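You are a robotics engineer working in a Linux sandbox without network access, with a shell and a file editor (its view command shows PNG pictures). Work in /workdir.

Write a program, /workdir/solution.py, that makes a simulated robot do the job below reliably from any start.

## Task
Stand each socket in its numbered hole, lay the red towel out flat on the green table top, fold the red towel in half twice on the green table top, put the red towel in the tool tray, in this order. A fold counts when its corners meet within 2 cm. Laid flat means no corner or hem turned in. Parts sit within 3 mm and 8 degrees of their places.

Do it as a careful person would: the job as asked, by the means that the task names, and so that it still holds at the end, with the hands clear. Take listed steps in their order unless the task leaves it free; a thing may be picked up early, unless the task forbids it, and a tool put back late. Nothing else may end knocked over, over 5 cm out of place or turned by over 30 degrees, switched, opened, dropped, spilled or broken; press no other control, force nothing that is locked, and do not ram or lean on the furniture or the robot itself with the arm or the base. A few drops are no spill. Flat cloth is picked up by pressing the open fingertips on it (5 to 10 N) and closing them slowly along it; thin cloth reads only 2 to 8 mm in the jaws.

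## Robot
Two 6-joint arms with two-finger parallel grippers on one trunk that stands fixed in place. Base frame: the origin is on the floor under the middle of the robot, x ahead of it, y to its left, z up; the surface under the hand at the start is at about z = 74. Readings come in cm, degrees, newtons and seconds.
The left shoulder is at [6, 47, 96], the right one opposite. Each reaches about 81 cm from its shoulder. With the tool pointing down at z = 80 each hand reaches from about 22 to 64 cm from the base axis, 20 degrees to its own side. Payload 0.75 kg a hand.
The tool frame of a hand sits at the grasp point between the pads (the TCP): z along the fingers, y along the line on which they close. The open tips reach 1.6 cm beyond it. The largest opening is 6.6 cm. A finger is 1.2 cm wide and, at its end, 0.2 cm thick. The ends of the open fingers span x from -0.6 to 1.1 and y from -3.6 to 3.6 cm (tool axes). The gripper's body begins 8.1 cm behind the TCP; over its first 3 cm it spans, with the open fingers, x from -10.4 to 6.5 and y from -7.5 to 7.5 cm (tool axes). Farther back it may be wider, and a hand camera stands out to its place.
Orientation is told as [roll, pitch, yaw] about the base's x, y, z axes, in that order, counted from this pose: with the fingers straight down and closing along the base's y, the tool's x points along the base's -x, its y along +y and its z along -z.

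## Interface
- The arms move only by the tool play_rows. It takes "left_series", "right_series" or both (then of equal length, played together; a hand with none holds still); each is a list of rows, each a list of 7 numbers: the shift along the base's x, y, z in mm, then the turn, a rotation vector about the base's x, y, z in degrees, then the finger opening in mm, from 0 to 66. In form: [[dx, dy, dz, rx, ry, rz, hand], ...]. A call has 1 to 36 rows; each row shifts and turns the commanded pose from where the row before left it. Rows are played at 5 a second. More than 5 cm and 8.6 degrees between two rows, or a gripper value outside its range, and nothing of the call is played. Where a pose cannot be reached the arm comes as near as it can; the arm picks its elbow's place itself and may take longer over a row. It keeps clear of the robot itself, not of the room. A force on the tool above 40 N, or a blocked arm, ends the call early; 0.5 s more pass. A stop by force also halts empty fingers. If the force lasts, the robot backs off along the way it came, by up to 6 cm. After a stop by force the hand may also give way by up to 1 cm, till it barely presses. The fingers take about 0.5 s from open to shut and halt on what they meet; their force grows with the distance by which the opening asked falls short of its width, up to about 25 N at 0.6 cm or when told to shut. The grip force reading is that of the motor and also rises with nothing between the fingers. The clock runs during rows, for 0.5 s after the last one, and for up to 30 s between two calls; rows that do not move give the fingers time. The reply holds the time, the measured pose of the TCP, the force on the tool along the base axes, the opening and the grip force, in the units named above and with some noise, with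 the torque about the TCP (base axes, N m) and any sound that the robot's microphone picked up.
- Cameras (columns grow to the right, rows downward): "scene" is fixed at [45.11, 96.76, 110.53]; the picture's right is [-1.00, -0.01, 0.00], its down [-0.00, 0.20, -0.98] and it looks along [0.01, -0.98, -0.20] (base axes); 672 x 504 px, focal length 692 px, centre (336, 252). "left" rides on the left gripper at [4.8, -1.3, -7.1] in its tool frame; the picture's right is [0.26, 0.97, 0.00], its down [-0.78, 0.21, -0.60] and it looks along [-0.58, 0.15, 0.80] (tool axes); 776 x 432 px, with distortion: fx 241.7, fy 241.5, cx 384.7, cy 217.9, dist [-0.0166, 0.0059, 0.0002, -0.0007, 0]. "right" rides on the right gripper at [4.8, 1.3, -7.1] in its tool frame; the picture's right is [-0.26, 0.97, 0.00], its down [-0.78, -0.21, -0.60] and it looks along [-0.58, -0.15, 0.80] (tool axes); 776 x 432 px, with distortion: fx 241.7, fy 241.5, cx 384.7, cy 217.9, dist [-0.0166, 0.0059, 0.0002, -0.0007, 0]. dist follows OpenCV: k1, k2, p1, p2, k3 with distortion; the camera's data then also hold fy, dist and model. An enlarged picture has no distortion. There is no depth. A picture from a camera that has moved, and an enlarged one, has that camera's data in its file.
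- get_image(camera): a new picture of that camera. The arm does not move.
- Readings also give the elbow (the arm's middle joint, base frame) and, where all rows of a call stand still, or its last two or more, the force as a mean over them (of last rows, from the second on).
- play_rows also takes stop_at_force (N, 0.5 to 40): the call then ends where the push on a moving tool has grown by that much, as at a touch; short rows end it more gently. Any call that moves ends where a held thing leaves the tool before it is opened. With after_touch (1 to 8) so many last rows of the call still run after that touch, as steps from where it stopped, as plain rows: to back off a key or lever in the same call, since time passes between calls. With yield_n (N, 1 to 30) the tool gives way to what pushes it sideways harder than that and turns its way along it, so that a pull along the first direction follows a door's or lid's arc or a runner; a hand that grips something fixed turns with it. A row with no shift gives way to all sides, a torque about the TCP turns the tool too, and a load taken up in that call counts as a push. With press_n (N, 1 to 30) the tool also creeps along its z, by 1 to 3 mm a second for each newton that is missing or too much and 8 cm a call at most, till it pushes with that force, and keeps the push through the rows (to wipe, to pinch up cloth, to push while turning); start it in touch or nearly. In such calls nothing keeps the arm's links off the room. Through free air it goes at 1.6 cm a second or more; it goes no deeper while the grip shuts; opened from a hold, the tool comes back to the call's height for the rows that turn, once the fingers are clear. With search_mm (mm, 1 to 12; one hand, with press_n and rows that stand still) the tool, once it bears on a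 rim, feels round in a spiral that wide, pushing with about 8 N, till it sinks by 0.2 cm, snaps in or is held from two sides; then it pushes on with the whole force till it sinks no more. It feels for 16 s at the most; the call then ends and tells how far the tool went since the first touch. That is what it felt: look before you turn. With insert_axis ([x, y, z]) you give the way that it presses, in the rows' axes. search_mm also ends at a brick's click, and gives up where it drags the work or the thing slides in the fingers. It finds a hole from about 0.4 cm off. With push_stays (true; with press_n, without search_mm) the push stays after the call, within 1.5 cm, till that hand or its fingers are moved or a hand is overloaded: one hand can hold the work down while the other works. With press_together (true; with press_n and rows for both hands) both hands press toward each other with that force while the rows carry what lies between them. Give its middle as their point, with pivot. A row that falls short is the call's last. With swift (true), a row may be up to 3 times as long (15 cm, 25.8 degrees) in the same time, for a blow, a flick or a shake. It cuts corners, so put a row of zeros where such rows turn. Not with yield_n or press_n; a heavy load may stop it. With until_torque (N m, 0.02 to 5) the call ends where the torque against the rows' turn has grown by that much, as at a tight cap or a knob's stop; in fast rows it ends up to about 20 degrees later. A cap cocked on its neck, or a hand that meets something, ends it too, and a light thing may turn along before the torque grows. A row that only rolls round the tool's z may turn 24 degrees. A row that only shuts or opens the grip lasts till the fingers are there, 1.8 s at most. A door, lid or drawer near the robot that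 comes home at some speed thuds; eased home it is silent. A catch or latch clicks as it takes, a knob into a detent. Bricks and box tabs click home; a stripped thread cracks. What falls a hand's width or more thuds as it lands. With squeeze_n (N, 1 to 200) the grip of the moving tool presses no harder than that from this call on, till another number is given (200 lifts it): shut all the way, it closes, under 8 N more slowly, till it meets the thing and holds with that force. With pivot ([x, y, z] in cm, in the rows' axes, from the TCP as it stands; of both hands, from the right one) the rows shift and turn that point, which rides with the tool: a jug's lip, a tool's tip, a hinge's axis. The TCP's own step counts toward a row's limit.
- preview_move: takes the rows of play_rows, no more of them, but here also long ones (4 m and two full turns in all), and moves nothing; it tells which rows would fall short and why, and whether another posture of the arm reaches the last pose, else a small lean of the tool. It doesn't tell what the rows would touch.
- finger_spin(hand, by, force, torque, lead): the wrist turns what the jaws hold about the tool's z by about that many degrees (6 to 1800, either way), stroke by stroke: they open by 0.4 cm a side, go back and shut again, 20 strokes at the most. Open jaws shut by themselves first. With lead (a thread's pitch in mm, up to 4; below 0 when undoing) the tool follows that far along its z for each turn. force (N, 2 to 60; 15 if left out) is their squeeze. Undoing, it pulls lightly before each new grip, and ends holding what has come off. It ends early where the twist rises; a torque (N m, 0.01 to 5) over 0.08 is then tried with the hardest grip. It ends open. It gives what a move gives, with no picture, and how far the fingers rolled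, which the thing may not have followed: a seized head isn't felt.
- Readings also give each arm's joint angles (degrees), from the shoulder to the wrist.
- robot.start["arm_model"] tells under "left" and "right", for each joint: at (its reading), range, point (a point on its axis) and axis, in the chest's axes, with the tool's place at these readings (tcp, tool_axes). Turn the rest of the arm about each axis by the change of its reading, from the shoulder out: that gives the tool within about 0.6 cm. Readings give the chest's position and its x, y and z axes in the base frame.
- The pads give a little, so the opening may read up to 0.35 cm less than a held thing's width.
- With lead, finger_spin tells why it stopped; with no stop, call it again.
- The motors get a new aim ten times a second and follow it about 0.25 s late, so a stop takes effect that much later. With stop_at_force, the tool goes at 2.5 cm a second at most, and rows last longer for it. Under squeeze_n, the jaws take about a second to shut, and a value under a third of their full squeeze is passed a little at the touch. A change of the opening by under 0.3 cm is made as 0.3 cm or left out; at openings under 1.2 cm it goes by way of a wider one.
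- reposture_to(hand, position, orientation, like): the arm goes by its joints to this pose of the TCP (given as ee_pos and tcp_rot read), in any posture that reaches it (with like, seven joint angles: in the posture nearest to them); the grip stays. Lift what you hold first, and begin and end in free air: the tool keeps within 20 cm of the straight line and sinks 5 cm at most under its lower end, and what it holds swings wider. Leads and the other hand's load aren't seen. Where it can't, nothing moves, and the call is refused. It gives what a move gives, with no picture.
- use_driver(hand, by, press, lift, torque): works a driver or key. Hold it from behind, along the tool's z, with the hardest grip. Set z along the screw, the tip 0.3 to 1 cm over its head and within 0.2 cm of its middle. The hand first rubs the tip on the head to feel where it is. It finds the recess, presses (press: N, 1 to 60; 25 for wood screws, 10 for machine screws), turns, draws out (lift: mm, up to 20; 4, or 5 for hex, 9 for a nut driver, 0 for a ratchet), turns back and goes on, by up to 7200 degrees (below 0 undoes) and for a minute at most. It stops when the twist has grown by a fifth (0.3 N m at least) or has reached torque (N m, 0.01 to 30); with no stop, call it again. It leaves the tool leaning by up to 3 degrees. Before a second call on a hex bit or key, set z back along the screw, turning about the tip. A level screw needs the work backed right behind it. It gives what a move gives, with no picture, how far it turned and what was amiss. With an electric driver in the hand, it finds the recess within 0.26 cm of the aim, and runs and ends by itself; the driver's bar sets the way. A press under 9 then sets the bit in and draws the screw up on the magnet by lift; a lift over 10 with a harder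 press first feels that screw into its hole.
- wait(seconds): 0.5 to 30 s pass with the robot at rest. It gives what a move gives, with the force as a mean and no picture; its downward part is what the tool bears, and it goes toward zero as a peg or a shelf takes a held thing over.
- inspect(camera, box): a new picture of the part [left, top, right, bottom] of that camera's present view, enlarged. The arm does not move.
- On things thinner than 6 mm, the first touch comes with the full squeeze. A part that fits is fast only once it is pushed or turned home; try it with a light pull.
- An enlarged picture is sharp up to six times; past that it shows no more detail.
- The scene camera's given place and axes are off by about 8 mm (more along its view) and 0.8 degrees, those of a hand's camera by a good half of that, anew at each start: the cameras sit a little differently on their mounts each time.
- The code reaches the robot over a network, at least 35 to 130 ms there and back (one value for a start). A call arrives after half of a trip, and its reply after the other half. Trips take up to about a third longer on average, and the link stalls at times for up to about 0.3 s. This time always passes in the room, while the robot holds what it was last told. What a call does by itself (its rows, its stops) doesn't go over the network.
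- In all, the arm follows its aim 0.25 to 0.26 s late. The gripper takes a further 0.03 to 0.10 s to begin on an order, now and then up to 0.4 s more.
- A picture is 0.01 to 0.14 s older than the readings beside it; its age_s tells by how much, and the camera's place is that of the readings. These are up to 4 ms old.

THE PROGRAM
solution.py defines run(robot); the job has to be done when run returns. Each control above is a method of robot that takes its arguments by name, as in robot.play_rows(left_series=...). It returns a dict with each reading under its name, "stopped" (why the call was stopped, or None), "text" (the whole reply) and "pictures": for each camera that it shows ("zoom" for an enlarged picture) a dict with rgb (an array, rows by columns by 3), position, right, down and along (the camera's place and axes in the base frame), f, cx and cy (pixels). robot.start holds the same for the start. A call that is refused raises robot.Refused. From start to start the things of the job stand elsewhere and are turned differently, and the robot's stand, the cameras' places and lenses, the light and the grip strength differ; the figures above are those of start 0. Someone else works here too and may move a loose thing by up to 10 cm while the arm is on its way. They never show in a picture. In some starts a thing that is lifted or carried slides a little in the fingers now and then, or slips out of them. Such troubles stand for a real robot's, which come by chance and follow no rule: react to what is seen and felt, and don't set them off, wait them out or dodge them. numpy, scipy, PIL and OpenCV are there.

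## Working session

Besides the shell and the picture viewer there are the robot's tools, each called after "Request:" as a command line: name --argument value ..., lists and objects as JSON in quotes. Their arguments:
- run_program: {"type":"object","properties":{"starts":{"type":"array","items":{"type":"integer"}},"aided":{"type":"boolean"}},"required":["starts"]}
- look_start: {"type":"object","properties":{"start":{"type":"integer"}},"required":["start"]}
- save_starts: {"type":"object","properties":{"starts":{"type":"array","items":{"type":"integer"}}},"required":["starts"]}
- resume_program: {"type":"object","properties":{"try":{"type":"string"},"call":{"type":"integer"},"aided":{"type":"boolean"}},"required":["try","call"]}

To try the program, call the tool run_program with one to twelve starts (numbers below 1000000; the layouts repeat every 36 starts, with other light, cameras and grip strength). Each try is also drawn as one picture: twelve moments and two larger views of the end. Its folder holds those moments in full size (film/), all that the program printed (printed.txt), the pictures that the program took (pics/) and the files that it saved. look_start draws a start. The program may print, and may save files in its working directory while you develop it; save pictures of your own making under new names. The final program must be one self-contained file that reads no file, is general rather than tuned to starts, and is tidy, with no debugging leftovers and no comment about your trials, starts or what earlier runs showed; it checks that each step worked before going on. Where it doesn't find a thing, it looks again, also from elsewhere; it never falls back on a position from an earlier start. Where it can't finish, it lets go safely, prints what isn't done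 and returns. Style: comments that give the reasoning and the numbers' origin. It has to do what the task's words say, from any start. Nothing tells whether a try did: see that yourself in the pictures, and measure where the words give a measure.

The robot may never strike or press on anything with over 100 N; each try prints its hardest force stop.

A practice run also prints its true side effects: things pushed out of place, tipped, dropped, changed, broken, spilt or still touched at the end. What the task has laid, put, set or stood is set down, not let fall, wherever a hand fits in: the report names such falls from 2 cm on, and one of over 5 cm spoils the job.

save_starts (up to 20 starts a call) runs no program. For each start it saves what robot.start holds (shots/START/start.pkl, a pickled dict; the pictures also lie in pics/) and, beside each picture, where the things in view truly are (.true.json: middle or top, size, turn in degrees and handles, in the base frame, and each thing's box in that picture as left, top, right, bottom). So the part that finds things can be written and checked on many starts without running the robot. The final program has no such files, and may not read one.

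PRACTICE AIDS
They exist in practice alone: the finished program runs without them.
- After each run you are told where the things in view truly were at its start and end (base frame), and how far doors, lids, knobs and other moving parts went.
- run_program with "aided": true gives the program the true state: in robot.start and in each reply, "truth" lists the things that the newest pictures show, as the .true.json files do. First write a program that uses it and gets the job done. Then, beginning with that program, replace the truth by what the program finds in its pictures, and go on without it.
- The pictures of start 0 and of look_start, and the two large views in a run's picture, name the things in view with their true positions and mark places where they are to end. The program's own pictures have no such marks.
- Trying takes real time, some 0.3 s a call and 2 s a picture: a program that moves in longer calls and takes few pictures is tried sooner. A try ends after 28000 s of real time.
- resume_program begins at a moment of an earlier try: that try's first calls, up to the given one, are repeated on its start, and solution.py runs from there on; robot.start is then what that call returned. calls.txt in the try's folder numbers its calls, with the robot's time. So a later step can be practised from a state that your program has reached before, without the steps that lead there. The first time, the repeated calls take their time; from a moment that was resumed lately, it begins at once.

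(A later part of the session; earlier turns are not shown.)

```bash
cd /workdir/dev; wc -l p*.py; cat p4_towel.py
```

```text
   558 p1_core.py
   348 p2_vision.py
   602 p3_sockets.py
   587 p3_sockets_028.py
   598 p3_sockets_036.py
   602 p3_sockets_042.py
   852 p4_towel.py
   790 p4_towel_028.py
   817 p4_towel_036.py
   822 p4_towel_042.py
   826 p4_towel_050.py
   835 p4_towel_055.py
    50 p5_main.py
  8287 total
from p3_sockets import *  # dev


# ---------------------------------------------------------------------------- seeing the towel

CLOTH = TABLE + 0.15                # the top of one flat layer
FLAT = np.array([29.3, 39.3])       # depth and width of the flat towel's outline, measured in pictures
CLOTH_PLAN = Plan((20, -64), (90, 46), 0.15)


def cloth_and_bare(view, level):
    """Which cells of the plan a view shows red at this level, and which as table, tray or block."""
    free, (hue, saturation, value) = unhidden(view), view.colours()
    other = view.green() | ((hue > 24) & (saturation > 0.4) & (value > 0.15))
    # The height of raised cloth is uncertain by a cm, so only steep views count there.
    seen = view.sees(CLOTH_PLAN, TABLE, np.where(np.squeeze(level) > TABLE + 1, 0.7, 1.6))
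    return [(view.from_above(CLOTH_PLAN, level, np.float32(mask & free)) > 0.5) & seen for mask in (view.red(), other)]


def blurred(image, weight, cells):
    """An image's local mean over the cells that have weight."""
    weight = np.float32(weight)
    return cv2.GaussianBlur(image * weight, (0, 0), cells) / (cv2.GaussianBlur(weight, (0, 0), cells) + 1e-6)


def quadrilateral(line):
    """The corners where the four straight sides of a line meet, as [left, right][near, far]."""
    corners = cv2.boxPoints(cv2.minAreaRect(line.astype(np.float32))).astype(float)
    for within in (3.0, 1.2, 0.8):
        sides = []
        for a, b in zip(corners, np.roll(corners, -1, 0)):
            along, off = own(np.r_[(a + b) / 2, bearing(b - a)], line).T
            points = line[(np.abs(off) < within) & (np.abs(along) < 0.42 * norm(b - a))]
            fit = cv2.fitLine(np.float32(points if len(points) > 8 else [a, b]), cv2.DIST_L1, 0, 0.01, 0.01).ravel()
            sides.append(np.r_[left_of(fit[:2]), -left_of(fit[:2]) @ fit[2:]])
        meets = np.cross(np.roll(sides, 1, 0), sides)
        corners = meets[:, :2] / (meets[:, 2:] + 1e-9)
    return np.array([side[np.argsort(side[:, 0])] for side in corners[np.argsort(-corners[:, 1])].reshape(2, 2, 2)])


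class Tip:
    """A point of the outline that sticks out; oddness tells how unlike a free corner it looks."""

    def __init__(self, index, place, inward, oddness):
        self.index, self.place, self.inward, self.oddness = index, place, inward, oddness


class Outline:
    """The towel as it lies at a level (one z, or one for each cell). It covers what no view shows bare."""

    STEP = 0.25     # between the points of the line

    def __init__(self, views, level=CLOTH):
        plan, self.level = CLOTH_PLAN, level
        red, bare = zip(*[cloth_and_bare(view, level) for view in views])
        cloth = cv2.morphologyEx(np.uint8(np.any(red, 0) & ~np.any(bare, 0)), cv2.MORPH_CLOSE, disc(2))
        contour = max(cv2.findContours(cloth, cv2.RETR_EXTERNAL, cv2.CHAIN_APPROX_NONE)[0], key=cv2.contourArea, default=None)
        self.area = 0 if contour is None else cv2.contourArea(contour) * plan.cell ** 2
        if self.area < 60:      # a third of the tightest heap
            raise Trouble("the towel was not found")
        self.mask = cv2.drawContours(np.zeros_like(cloth), [contour], -1, 1, -1)
        self.middle = plan.points[self.mask > 0].mean(0)
        line = ndimage.gaussian_filter1d(plan.place(contour[:, 0, ::-1]), 1.0, axis=0, mode="wrap")
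        line = np.r_[line, line[:1]]
        length = np.r_[0, np.cumsum(norm(np.diff(line, axis=0)))]
        self.line = np.stack([np.interp(np.arange(0, length[-1], self.STEP), length, each) for each in line.T], -1)
        self.corners = quadrilateral(self.line)
        outward, leftward = self.corners[:, 1] - self.corners[:, 0], self.corners[0] - self.corners[1]
        self.depths, self.widths = norm(outward), norm(leftward)
        self.outward, self.leftward = unit(outward.sum(0)), unit(leftward.sum(0))
        self.dent = norm(self.corners[:, :, None] - self.line).min(-1).max()
        self.ripple = self.shading(views, red)

    def shading(self, views, reds):
        """How much the brightness varies within a cm: by 1% on a flat layer, by 5 to 15% on folds."""
        inside, total, count = cv2.erode(self.mask, disc(3)) > 0, 0, 0
        for view, red in zip(views, reds):
            seen = inside & (cv2.erode(cv2.morphologyEx(np.uint8(red), cv2.MORPH_CLOSE, disc(6)), disc(2)) > 0)
            light = np.log(view.from_above(CLOTH_PLAN, self.level).astype(np.float32).sum(2) + 15)
            total, count = total + seen * np.abs(blurred(light, seen, 1.5) - blurred(light, seen, 5)), count + seen
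        return blurred(np.float32(total / np.maximum(count, 1)), count > 0, 7)

    def roughness(self, points):
        """About 0 on flat cloth and 2 on a bunch."""
        return np.log(CLOTH_PLAN.sample(self.ripple, points).mean() / 0.015 + 0.2)

    def bends(self, span):
        """At each point of the outline, the inner angle between chords of this length, and the way in."""
        steps = int(span / self.STEP)
        ahead, behind = (unit(np.roll(self.line, k, 0) - self.line) for k in (-steps, steps))
        angle = (bearing(behind.T) - bearing(ahead.T)) % (2 * np.pi)
        return angle / DEG, direction(bearing(ahead.T) + angle / 2).T

    def tips(self):
        """A free corner is square both close by and farther off, and lies flat."""
        (angle, inward), (wide, _) = self.bends(3.0), self.bends(6.0)
        return [Tip(i, self.line[i], inward[i], (min(abs(angle[i] - 95), 40) + min(abs(wide[i] - 92), 40)) / 40
                    + 0.3 * self.roughness(self.line[i] + np.outer(np.arange(1, 7), inward[i])))
                for i in np.flatnonzero((angle == ndimage.minimum_filter1d(angle, 17, mode="wrap")) & (angle < 150))]

    def promise(self, a, b):
        """How likely two tips are to be the ends of one hem, as log odds: the outline between them
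        is then flat, has no kinks and is as long as a side. Fitted to some 3000 pairs of tips."""
        count = len(self.line)
        first, last = min((a.index, b.index), (b.index, a.index), key=lambda ends: (ends[1] - ends[0]) % count)
        arc = (first + np.arange((last - first) % count + 1)) % count
        length, chord = norm(np.diff(self.line[np.r_[arc[::8], last]], axis=0)).sum(), norm(a.place - b.place)
        kinks = self.bends(3.0)[0][arc[10:-10]] - 180
        odds = (4.5 - a.oddness - b.oddness - 1.2 * self.roughness(self.line[arc]) - 0.4 * min(np.abs(FLAT - 0.8 - length).min(), 5)
                - 0.03 * min(np.abs(kinks).max(), 60) - 0.05 * max(kinks.max() - 40, 0) - 1.5 * max(chord - 41, 0))
        # Only a long hem leaves the towel lying crosswise, where there is room for all of it.
        return odds + np.interp(self.area, [800, 1000], [0, 2]) * (chord > 34)

    def measures(self, depth, width, dent):
        """Whether the outline is a full rectangle, with its sides along x and along y within these limits."""
        return self.dent < dent and all(low < size < high for sizes, (low, high) in
                                        ((self.depths, depth), (self.widths, width)) for size in sizes)

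    def is_flat(self, slack=0.4):
        """Square corners show a dent of 0.3 to 0.9, as the picture rounds them. One that is turned in
        by a step of the weave shows more, and a turned hem takes more than 1 off a side."""
        return (self.area > (0.973 - 0.03 * slack) * FLAT.prod()
                and self.measures((28.45 - slack, 31), (38.45 - slack, 41), 0.88 + slack))

    def is_strip(self, slack=0.0):
        """Layers that miss each other by 2 cm make the outline 1 cm deeper across the fold; along
        it, they make it 1 to 2 cm wider and notch its corners."""
        return self.measures((13.8 - slack, 15.6 + slack), (37.4 - 2 * slack, 40.2 + slack), 1.4 + slack)

    def is_quarter(self, slack=0.0):
        """Likewise for the second fold, whose bend takes up 0.2 of the width."""
        return self.measures((13.3 - slack, 16.4 + slack), (17.6 - slack, 20.2 + slack), 1.6 + slack)

    def is_doubled(self):
        """A neat rectangle of little more than half the towel's area has two layers or more."""
        return (0.92 * self.depths.mean() * self.widths.mean() < self.area < 0.58 * FLAT.prod()
                and max(self.dent, np.ptp(self.depths), np.ptp(self.widths)) < 2.5)

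    def side(self, facing):
        """The two ends and the outward normal of the side that faces most nearly this way."""
        sides = [(self.corners[:, 1], self.outward), (self.corners[:, 0], -self.outward),
                 (self.corners[0], self.leftward), (self.corners[1], -self.leftward)]
        return max(sides, key=lambda side: side[1] @ facing)

    def has_moved(self, view):
        """Whether a later view shows bare table well inside the outline."""
        return (cloth_and_bare(view, self.level)[1] & (cv2.erode(self.mask, disc(6)) > 0)).sum() * CLOTH_PLAN.cell ** 2 > 6


# ---------------------------------------------------------------------------- grips on cloth

MIDDLE = 1.0                # y on which the towel is worked, clear of the tray and the block
HAND_GAP = 3.5              # the robot itself stops hands that are within 1.3 by hand_gap()
# How wide the jaws start: at a corner as wide as they can, which holds best. The cloth bends
# in steps of about 2.1, so for a fold they start just wide enough for a ridge of one step a side.
CORNER_PINCH, FOLD_PINCH = 6.3, 5.0
OVERHANG = 2.8              # an end that reaches this far over the rim stands clear of the tray's floor
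RAMP = 0.6                  # the length that cloth loses by rising to the rim
BODY = 15.0                 # the x up to which the robot's own body stops a hand near the table
HOLDS = 0.1                 # one layer reads 0.17 in the jaws, and none reads 0
FIRM = 15.0                 # N; the full squeeze reads 20 to 33


def tipped(tip, axes):
    """The pose that has the fingertips at tip."""
    return tip - TIP * axes[:, 2], axes


def shifted(pose, shift):
    return pose[0] + shift, pose[1]


def reaching(arm, tip, heading, tilt):
    """A pose in free air with the fingertips at tip. The hand has this heading and tilt, and then
    leans away from the shoulder, or swings toward the arm's own line, as little as it must."""
    tip = np.array(tip, float)
    radial = arm.radial(tip)
    out, poses = at_height(left_of(direction(radial)), 0), []
    for lean, swing in sorted(itertools.product(np.arange(-30, 71, 2.5) * DEG, np.arange(0, 61, 15) * DEG),
                              key=lambda turns: abs(turns[0]) + 1.5 * turns[1]):
        poses.append(tipped(tip, turn(-lean * out) @ hand_axes(heading + swing * np.sign(wrap(radial - heading)), tilt)))
        if arm.margin(poses[-1]) > 3 * DEG:
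            return poses[-1]
    return max(poses, key=arm.margin)


def reaching_look(arm, place, roll):
    """A pose for looking down from a place, leaning out as little as it must."""
    poses = [looking(arm, place, tilt, roll) for tilt in range(-5, 65, 5)]
    return next((pose for pose in poses if arm.margin(pose) > 8 * DEG), poses[-1])


class Grip:
    """A pinch, the fingertips width apart either side of place. gather is the way that the hand goes
    as the jaws close: the finger toward the towel's bulk then stands still."""

    def __init__(self, arm, place, heading, tilt=0.0, width=0.0, gather=(0.0, 0.0), cost=0.0):
        self.arm, self.place, self.heading, self.tilt = arm, place, heading, tilt
        self.width, self.gather, self.cost = width, np.array(gather), cost

    def pose(self, height, gathered=0.0):
        """The pose with the fingertips at this height."""
        return tipped(at_height(self.place + gathered * self.gather, TABLE + height), hand_axes(self.heading, self.tilt))

    def margin(self):
        return min(self.arm.margin(self.pose(*at)) for at in ((-1.8, 0), (-1.8, 1), (4, 1)))

    def holding_at(self, place, height, spin=0.0):
        return reaching(self.arm, at_height(place, TABLE + height), self.heading + spin, self.tilt)

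    def turned(self, spin):
        return Grip(self.arm, self.place, self.heading + spin, self.tilt, self.width, about_z(spin)[:2, :2] @ self.gather)

    def undoing(self, place):
        """The grip that undoes this one at a place. It starts a little toward the bulk, which lays
        the corner outward, and is tilted, or else swung, as little as the reach needs."""
        radial, grips = self.arm.radial(place), []
        for share, tilt in itertools.product(np.linspace(1, 0, 9), sorted(np.arange(0, 36, 5) * DEG, key=lambda t: abs(t - self.tilt))):
            heading = radial + share * wrap(self.heading - radial)
            grips.append(Grip(self.arm, place + 0.6 * self.gather, heading, tilt, self.width, -1.9 * self.gather))
            if grips[-1].margin() > 0:
                return grips[-1]
        return max(grips, key=Grip.margin)


class Rim:
    """The tray's left rim. Places near it are told by how far they lie into the tray, and how far
    aside from the rim's middle, away from the robot."""

    def __init__(self, tray):
        ways = direction(tray[2] + np.arange(4) * np.pi / 2).T
        self.inward, self.length = ways[ways[:, 1].argmin()], TRAY_SIZE[ways[:, 1].argmin() % 2]
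        self.middle = tray[:2] - self.length / 2 * self.inward
        self.heading = bearing(left_of(self.inward))

    def at(self, along, aside=0.0):
        return self.middle + along * self.inward + aside * left_of(self.inward)

    def own(self, points):
        return own(np.r_[self.middle, bearing(self.inward)], points)

    def overhang(self, outline):
        """The place of the middle of an outline's right end."""
        return self.own(outline.side(self.inward)[0].mean(0))

    def bears(self, outline):
        """Whether an outline's right end lies so over the rim that a finger can get under it."""
        over, aside = self.overhang(outline)
        return 1.3 < over < 6 and abs(aside) < 4 and outline.side(self.inward)[1] @ self.inward > np.cos(12 * DEG)

    def draped(self):
        """The level of cloth that leans on the rim, for each cell of the plan: it rises over the last 6 cm."""
        return np.interp(self.own(CLOTH_PLAN.points)[..., :1], [-6, -0.5], [CLOTH + 0.15, TRAY_RIM + 0.4])

    def scoop(self, along, aside, height, opening, roll=45 * DEG):
        """The pose of a hand that leans back over the tray by roll, with its lower fingertip at this place."""
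        axes = about_z(self.heading) @ turn([roll, 0, 0]) @ hand_axes(0)
        return tipped(at_height(self.at(along, aside), TABLE + height) + opening / 2 * axes[:, 1], axes)


class Hands:
    """Pinching, carrying and laying cloth, with one hand or both."""
< truncated lines 278-597 >
... if outward else rig.front + 4 + inset[0]
        ends = [np.array([end, MIDDLE + grip.arm.side * width / 2]) for grip in grips]
        if not self.holding(grips):
            laid = False
        elif outward and long_hem:
            laid = self.drag_over_edge(grips, ends, hanging, 2.5)
        else:
            laid = self.touch_down(grips, ends, np.array([1 if outward else -1, 0]), hanging,
                                   end - rig.front if outward else 70 - 0.4 * max(hanging - 26, 0) - end, 2.5)
        if not laid:
            return self.give_up(grips)
        self.uses = 0.6 * self.uses + np.eye(4)[hem]
        self.turned = np.pi * outward - hem * np.pi / 2
        self.unpinch(grips)

    def drag(self, grip, shift):
        """Drag the towel over the table by one pinch."""
        out = grip.place + shift - grip.arm.shoulder[:2]
        end = grip.arm.shoulder[:2] + unit(out) * min(norm(out), 63)
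        end = np.maximum(end, [self.rig.front + 8, -24])
        note('DRAG', grip.arm.name, grip.place, end, label(grip.place - 1.5 * grip.gather))  # dev
        self.carry([grip], [[grip.holding_at(grip.arm.tip(), 4), grip.holding_at(end, 4), grip.holding_at(end, 2.5)]], speed=12)
        self.give_up([grip])

    def take(self, grips, tips):
        """Pinch at these tips; True if all hold. A miss is undone and remembered."""
        if self.hover(grips, self.outline):
            if self.pinch(grips, 6.0):
                self.missed = np.zeros((0, 2))
                return True
            tips = [tip for tip, grip in zip(tips, grips) if not self.holding([grip])]
            self.unpinch(grips)
        self.missed = np.r_[self.missed, [tip.place for tip in tips]]
        return False

    def open_further(self):
        """One step toward a flat towel. Hung up by the two ends of any hem, it falls open. If the
        best hems are out of reach, they are dragged nearer; with no hem at all, it is trailed."""
        outline, tips = self.outline, self.outline.tips()
        pairs = sorted(((self.promise(a, b), a, b) for a, b in itertools.combinations(tips, 2) if norm(a.place - b.place) > 16),
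                       key=lambda pair: -pair[0])
        shift = (45, MIDDLE) - np.mean([outline.middle, *[(a.place + b.place) / 2 for _, a, b in pairs[:1]]], axis=0)
        may_drag = norm(shift) > 5 and self.drags < 2
        for promise, a, b in pairs:
            if may_drag and promise < pairs[0][0] - 1.2:
                break
            chosen = self.spreading_grips(a, b)
            if chosen:
                note('CHOSEN', promise, *[x for t in (a, b) for x in (t.place, t.oddness, label(t.place))], 'best', pairs[0][0], 'hem', self.hem(a, b), self.uses)  # dev
                self.drags = 0
                if self.take(chosen[0], sorted((a, b), key=lambda tip: norm(tip.place - chosen[0][0].place))):
                    self.spread(*chosen, self.hem(a, b))
                return
        # A drag pulls the foremost tip, as cloth cannot be pushed; a trail takes the likeliest corner.
        lead = unit(shift) / 6 * may_drag
        for tip in sorted(tips, key=lambda tip: tip.oddness - tip.place @ lead + (norm(self.missed - tip.place) < 4).sum()):
            grips = sorted((grip for arm in self.rig.arms for grip in self.corner_grips(arm, tip)),
                           key=lambda grip: grip.cost + max(norm(grip.place + shift - grip.arm.shoulder[:2]) - 63, 0) / 5)[:1]
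            if grips:
                self.drags = self.drags + 1 if may_drag else 0
                if self.take(grips, [tip]):
                    self.uses = np.zeros(4)
                    if may_drag:
                        self.drag(grips[0], shift)
                    else:
                        self.trail(grips[0])
                return
        raise Trouble("the towel lies out of reach")

    def peel(self):
        """Open a folded towel. A pinch would take all its layers, so the upper one is caught by its
        edge, next to a corner. The sides are tried in turn, first those that folding leaves open."""
        for facing in np.roll([(0, -1), (0, 1), (-1, 0), (1, 0)], -self.peels, axis=0):
            self.peels += 1
            ends, normal = self.outline.side(facing)
            edge = ends[0] + 3 * unit(ends[1] - ends[0])
            for arm in sorted(self.rig.arms, key=lambda arm: norm(edge - arm.shoulder[:2])):
                grips = self.edge_grips(arm, edge, normal)
                if grips:
                    note('PEEL', arm.name, facing, edge)  # dev
                    if self.hover(grips, self.outline):
                        self.pinch(grips, 4.0)
                        self.uses = np.zeros(4)
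                        return self.trail(grips[0]) if self.holding(grips) else self.unpinch(grips)
                    return None
        return self.open_further()

    # ------------------------------------------------------------ folding

    def fold_lengthwise(self):
        """The first fold: each hand pinches one end of the long middle line. Lifted by that ridge, the
        towel falls in half by itself; nothing has to be aimed at a corner, and no corner is creased.
        It is laid on the table in line with the tray, its right end just over the rim; True if so."""
        rig, outline, rim = self.rig, self.outline, Rim(self.tray)
        hanging = (FLAT[0] - FOLD_PINCH) / 2
        grips = self.pair(lambda arm, tilt: self.grips_at(
            arm, outline.corners[int(arm is rig.right)].mean(0) - arm.side * 1.8 * outline.leftward,
            bearing(outline.outward), FOLD_PINCH, least_tilt=tilt), rim.middle[0])
        note('FOLD1', bool(grips))  # dev
        if not grips:
            return self.open_further()
        if not self.hover(grips, outline):
            return False
        if not self.pinch(grips, 7.0):
            return self.unpinch(grips)
        width = norm(rig.left.tip() - rig.right.tip())
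        lifted = self.carry(grips, [[grip.holding_at(grip.arm.tip(), hanging + 5)] for grip in grips], speed=8, rest=1)
        tw('up')  # dev
        grips = [grip.turned(rim.heading - bearing(outline.outward)) for grip in grips]
        # The strip's middle line comes to lie 4.6 behind the fingertips.
        right = rim.at(OVERHANG + RAMP - (FLAT[1] - width) / 2, 4.6)
        ends = [right - width * rim.inward, right]
        if not (lifted and self.drag_over_edge(grips, ends, hanging, 4.0)
                and self.carry(grips[:1], [[grips[0].holding_at(ends[0], 2.2)]], speed=4)):
            return self.give_up(grips)
        self.let_go(grips)
        return True

    def take_at_rim(self, rim):
        """Take the middle of the end that lies over the rim. The lower finger goes in under it, so the
        jaws close on all its layers; gives the place aside on the rim and the length in the jaws."""
        rig, arm, width = self.rig, self.rig.right, 5.0
        over, aside = rim.overhang(self.outline)
        note('RIM over', over, 'aside', aside)  # dev
        rig.move({rig.left: rig.left.by_joints(looking(rig.left, (36, 32, 100))),
                  arm: arm.by_joints(rim.scoop(over + 1.8, aside, 8, width))}, speed=20, openings={arm: width}, rest=1)
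        if self.outline.has_moved(rig.look(arm)):
            note('HOVER moved')  # dev
            return None
        rig.go(arm, rim.scoop(over + 1.8, aside, 3, width), rim.scoop(over + 1.8, aside, 0.8, width), speed=6, rest=1)
        rig.go(arm, rim.scoop(1.1, aside, 0.8, width), rim.scoop(0.8, aside, 2.2, width), speed=4, rest=1)
        note('UNDER', rim.own(arm.tip()), arm.tip()[2]); rig.look(arm); tw('under')  # dev
        self.scoop_jaws(rim, 0.8, aside, 2.4, [3.5, 2.0, 0.5, 0.0, 0.0, 0.0])
        note('TAKEN', rim.own(arm.tip()), arm.tip()[2], arm.opening, arm.squeeze); rig.look(arm); tw('taken')  # dev
        if arm.opening < HOLDS:
            return self.leave_at_rim(rim, 0.8, aside)
        return aside, over - rim.own(arm.tip())[0]

    def scoop_jaws(self, rim, along, aside, height, openings):
        """Take the right hand's jaws through openings, with the lower fingertip standing still."""
        arm = self.rig.right
        self.rig.play({arm: arm.rows([rim.scoop(along, aside, height, opening) for opening in openings])}, {arm: openings})

    def leave_at_rim(self, rim, along, aside):
        """Open the jaws, and draw the lower finger out from under the end that lies over the rim."""
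        self.scoop_jaws(rim, along, aside, 3.0, [1.5, 3.0, 3.0])
        self.rig.go(self.rig.right, rim.scoop(along + 3.5, aside, 3.0, 3.0), rim.scoop(along + 5, aside, 10, 3.0), speed=6)
        tw('left')  # dev

    def fold_crosswise(self):
        """The second fold. The right hand lifts the strip by its right end and lays it out to the left,
        till the other end just lies over the rim; then it brings its own end back onto that one, on an
        arc flat enough to leave the lower half at rest."""
        rig, arm, rim = self.rig, self.rig.right, Rim(self.tray)
        taken = self.take_at_rim(rim)
        if not taken:
            return None
        aside, held = taken
        length, grip = FLAT[1] - held, Grip(arm, rim.at(0, aside), rim.heading)

        def through(*stops, **options):
            """Each stop is a way along, a height and the hand's roll in degrees."""
            return self.carry([grip], [[rim.scoop(along, aside, height, 0, roll * DEG) if roll else
                                        grip.holding_at(rim.at(along, aside), height) for along, height, roll in stops]], **options)

        far = OVERHANG + RAMP - length
        if not (through((0, 6, 45), (-4, 20, 0), (-8, length + 4, 0), (9, length + 4, 0), speed=12, rest=4)
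                and through((2, length - 2.5, 0), (far / 2, length / 2, 0), (far + 3, 4.5, 0), (far, 2.5, 0), speed=9, rest=1)):
            return self.give_up([grip])
        note('LAID', rim.own(arm.tip()), arm.tip()[2], far); tw('laid')  # dev
        start, end = rim.own(arm.tip())[0], OVERHANG + 0.7 - held
        span = end - start
        if not through((start + 0.08 * span, 9, 0), (start + span / 4, 0.325 * span, 0), (start + span / 2, 0.425 * span, 0), speed=8):
            return self.give_up([grip])
        rig.look(arm); tw('top')  # dev
        if not (through((end - span / 4, 0.275 * span + 1.5, 25), (end - 0.1 * span, 7, 40), (end - 1, 4.6, 45), speed=8)
                and through((end, 3.0, 45), speed=4, rest=1)):
            return self.give_up([grip])
        note('ARC', rim.own(arm.tip()), arm.tip()[2], end); tw('down')  # dev
        return self.leave_at_rim(rim, end, aside)

    # ------------------------------------------------------------ into the tray

    def stow(self):
        """Take the folded towel by its four hems and draw it in over the rim; True if it has come so far.
        The jaws keep the hems together: drawn by its bend, the towel would unroll by a step of the weave."""
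        rig, arm, rim = self.rig, self.rig.right, Rim(self.tray)
        taken = self.take_at_rim(rim)
        if not taken:
            return False
        aside, held = taken
        # The bend is to lie 1 to 3 inside the rim. The hems fall 1 farther than they are held.
        end = min((rim.length + FLAT[1] / 2) / 2, 22.5) - held - 1
        # The hand stands up as far as the wall makes it; 16 back from the fingertips it is 7.5 to a side.
        roll = min(np.arcsin((rim.at(end)[1] - rig.wall - 9) / 16), 30 * DEG)
        rig.go(arm, rim.scoop(3, aside, 4.5, 0), rim.scoop(end / 2, aside / 2, 5, 0, 30 * DEG), rim.scoop(end - 1, 0, 3.4, 0, roll), speed=7)
        note('TRAY', TRUTH.get('tool tray', {}).get('centre'))  # dev
        rig.go(arm, rim.scoop(end, 0, 1.9, 0, roll), speed=4, rest=1)
        note('STOWED', arm.tip(), arm.opening, roll / DEG, TRUTH.get('tool tray', {}).get('centre')); tw('down')  # dev
        rig.jaws({arm: [1.5, 3.0]})
        rig.go(arm, shifted(arm.pose(), at_height(0.8 * rim.inward, 2.5)), shifted(arm.pose(), 10 * UP), speed=6)
        tw('left')  # dev
        return True

    def look_at_tray(self):
        """Find the tray anew; gives the towel's outline if it is in sight there."""
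        views = tray_views(self.rig, self.tray)
        tray = find_tray(views)
        if tray is None:
            raise Trouble("the tray was not found")
        self.tray = tray
        try:
            return Outline(views)
        except Trouble:
            return None

    # ------------------------------------------------------------ the three steps

    def count_round(self):
        self.rounds += 1
        if CLOCK[0] > self.limit: raise Trouble('time')  # dev
        if self.rounds > 60:
            raise Trouble("the towel does not come to lie as it should")

    def lay_flat(self):
        """Open the towel until it lies flat. The picture's measures are themselves uncertain by some mm,
        so the limits widen a little each time that the towel only just misses them."""
        near_misses, self.peels = 0, 0
        while not self.outline.is_flat(min(0.05 * max(near_misses - 1, 0), 0.4)):
            self.count_round()
            near_misses += self.outline.is_flat()
            if self.outline.is_doubled():
                self.peel()
            else:
                self.open_further()
            self.look()
        note('FLAT')  # dev

    def fold_twice(self, slack):
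        """Fold the flat towel twice; True if both folds have come out right."""
        self.look_at_tray()
        rim = Rim(self.tray)
        while self.outline.is_flat():
            self.count_round()
            if self.fold_lengthwise():
                self.look_at_rim()
            else:
                self.look()
            meet('fold1')  # dev
        folded = self.outline.is_strip(slack)
        while folded and self.outline.is_strip(slack + 0.7) and rim.bears(self.outline):
            self.count_round()
            self.fold_crosswise()
            self.look_at_rim()
            meet('fold2')  # dev
        return folded and self.outline.is_quarter(slack)

    def put_away(self):
        """Put the folded towel in the tray; True if it lies there, still folded."""
        while self.outline.is_quarter(1.0) and Rim(self.tray).bears(self.outline):
            self.count_round()
            if self.stow():
                seen = self.look_at_tray()
                meet('stow')  # dev
                if seen: note('OUTLINE area', int(seen.area), 'middle', seen.middle, seen.depths, seen.widths, seen.dent, 'beyond', beyond(self.tray, TRAY_SIZE, seen.line).max(), 2 if seen.is_quarter() else None)  # dev
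                # Seen from aside, a towel that lies raised on the tray's floor looks up to 1.3 larger.
                if seen and beyond(self.tray, TRAY_SIZE, seen.line).max() < 0.5 and seen.is_quarter(1.3):
                    return True
            self.look_at_rim()
            meet('stow')  # dev
        return False
```

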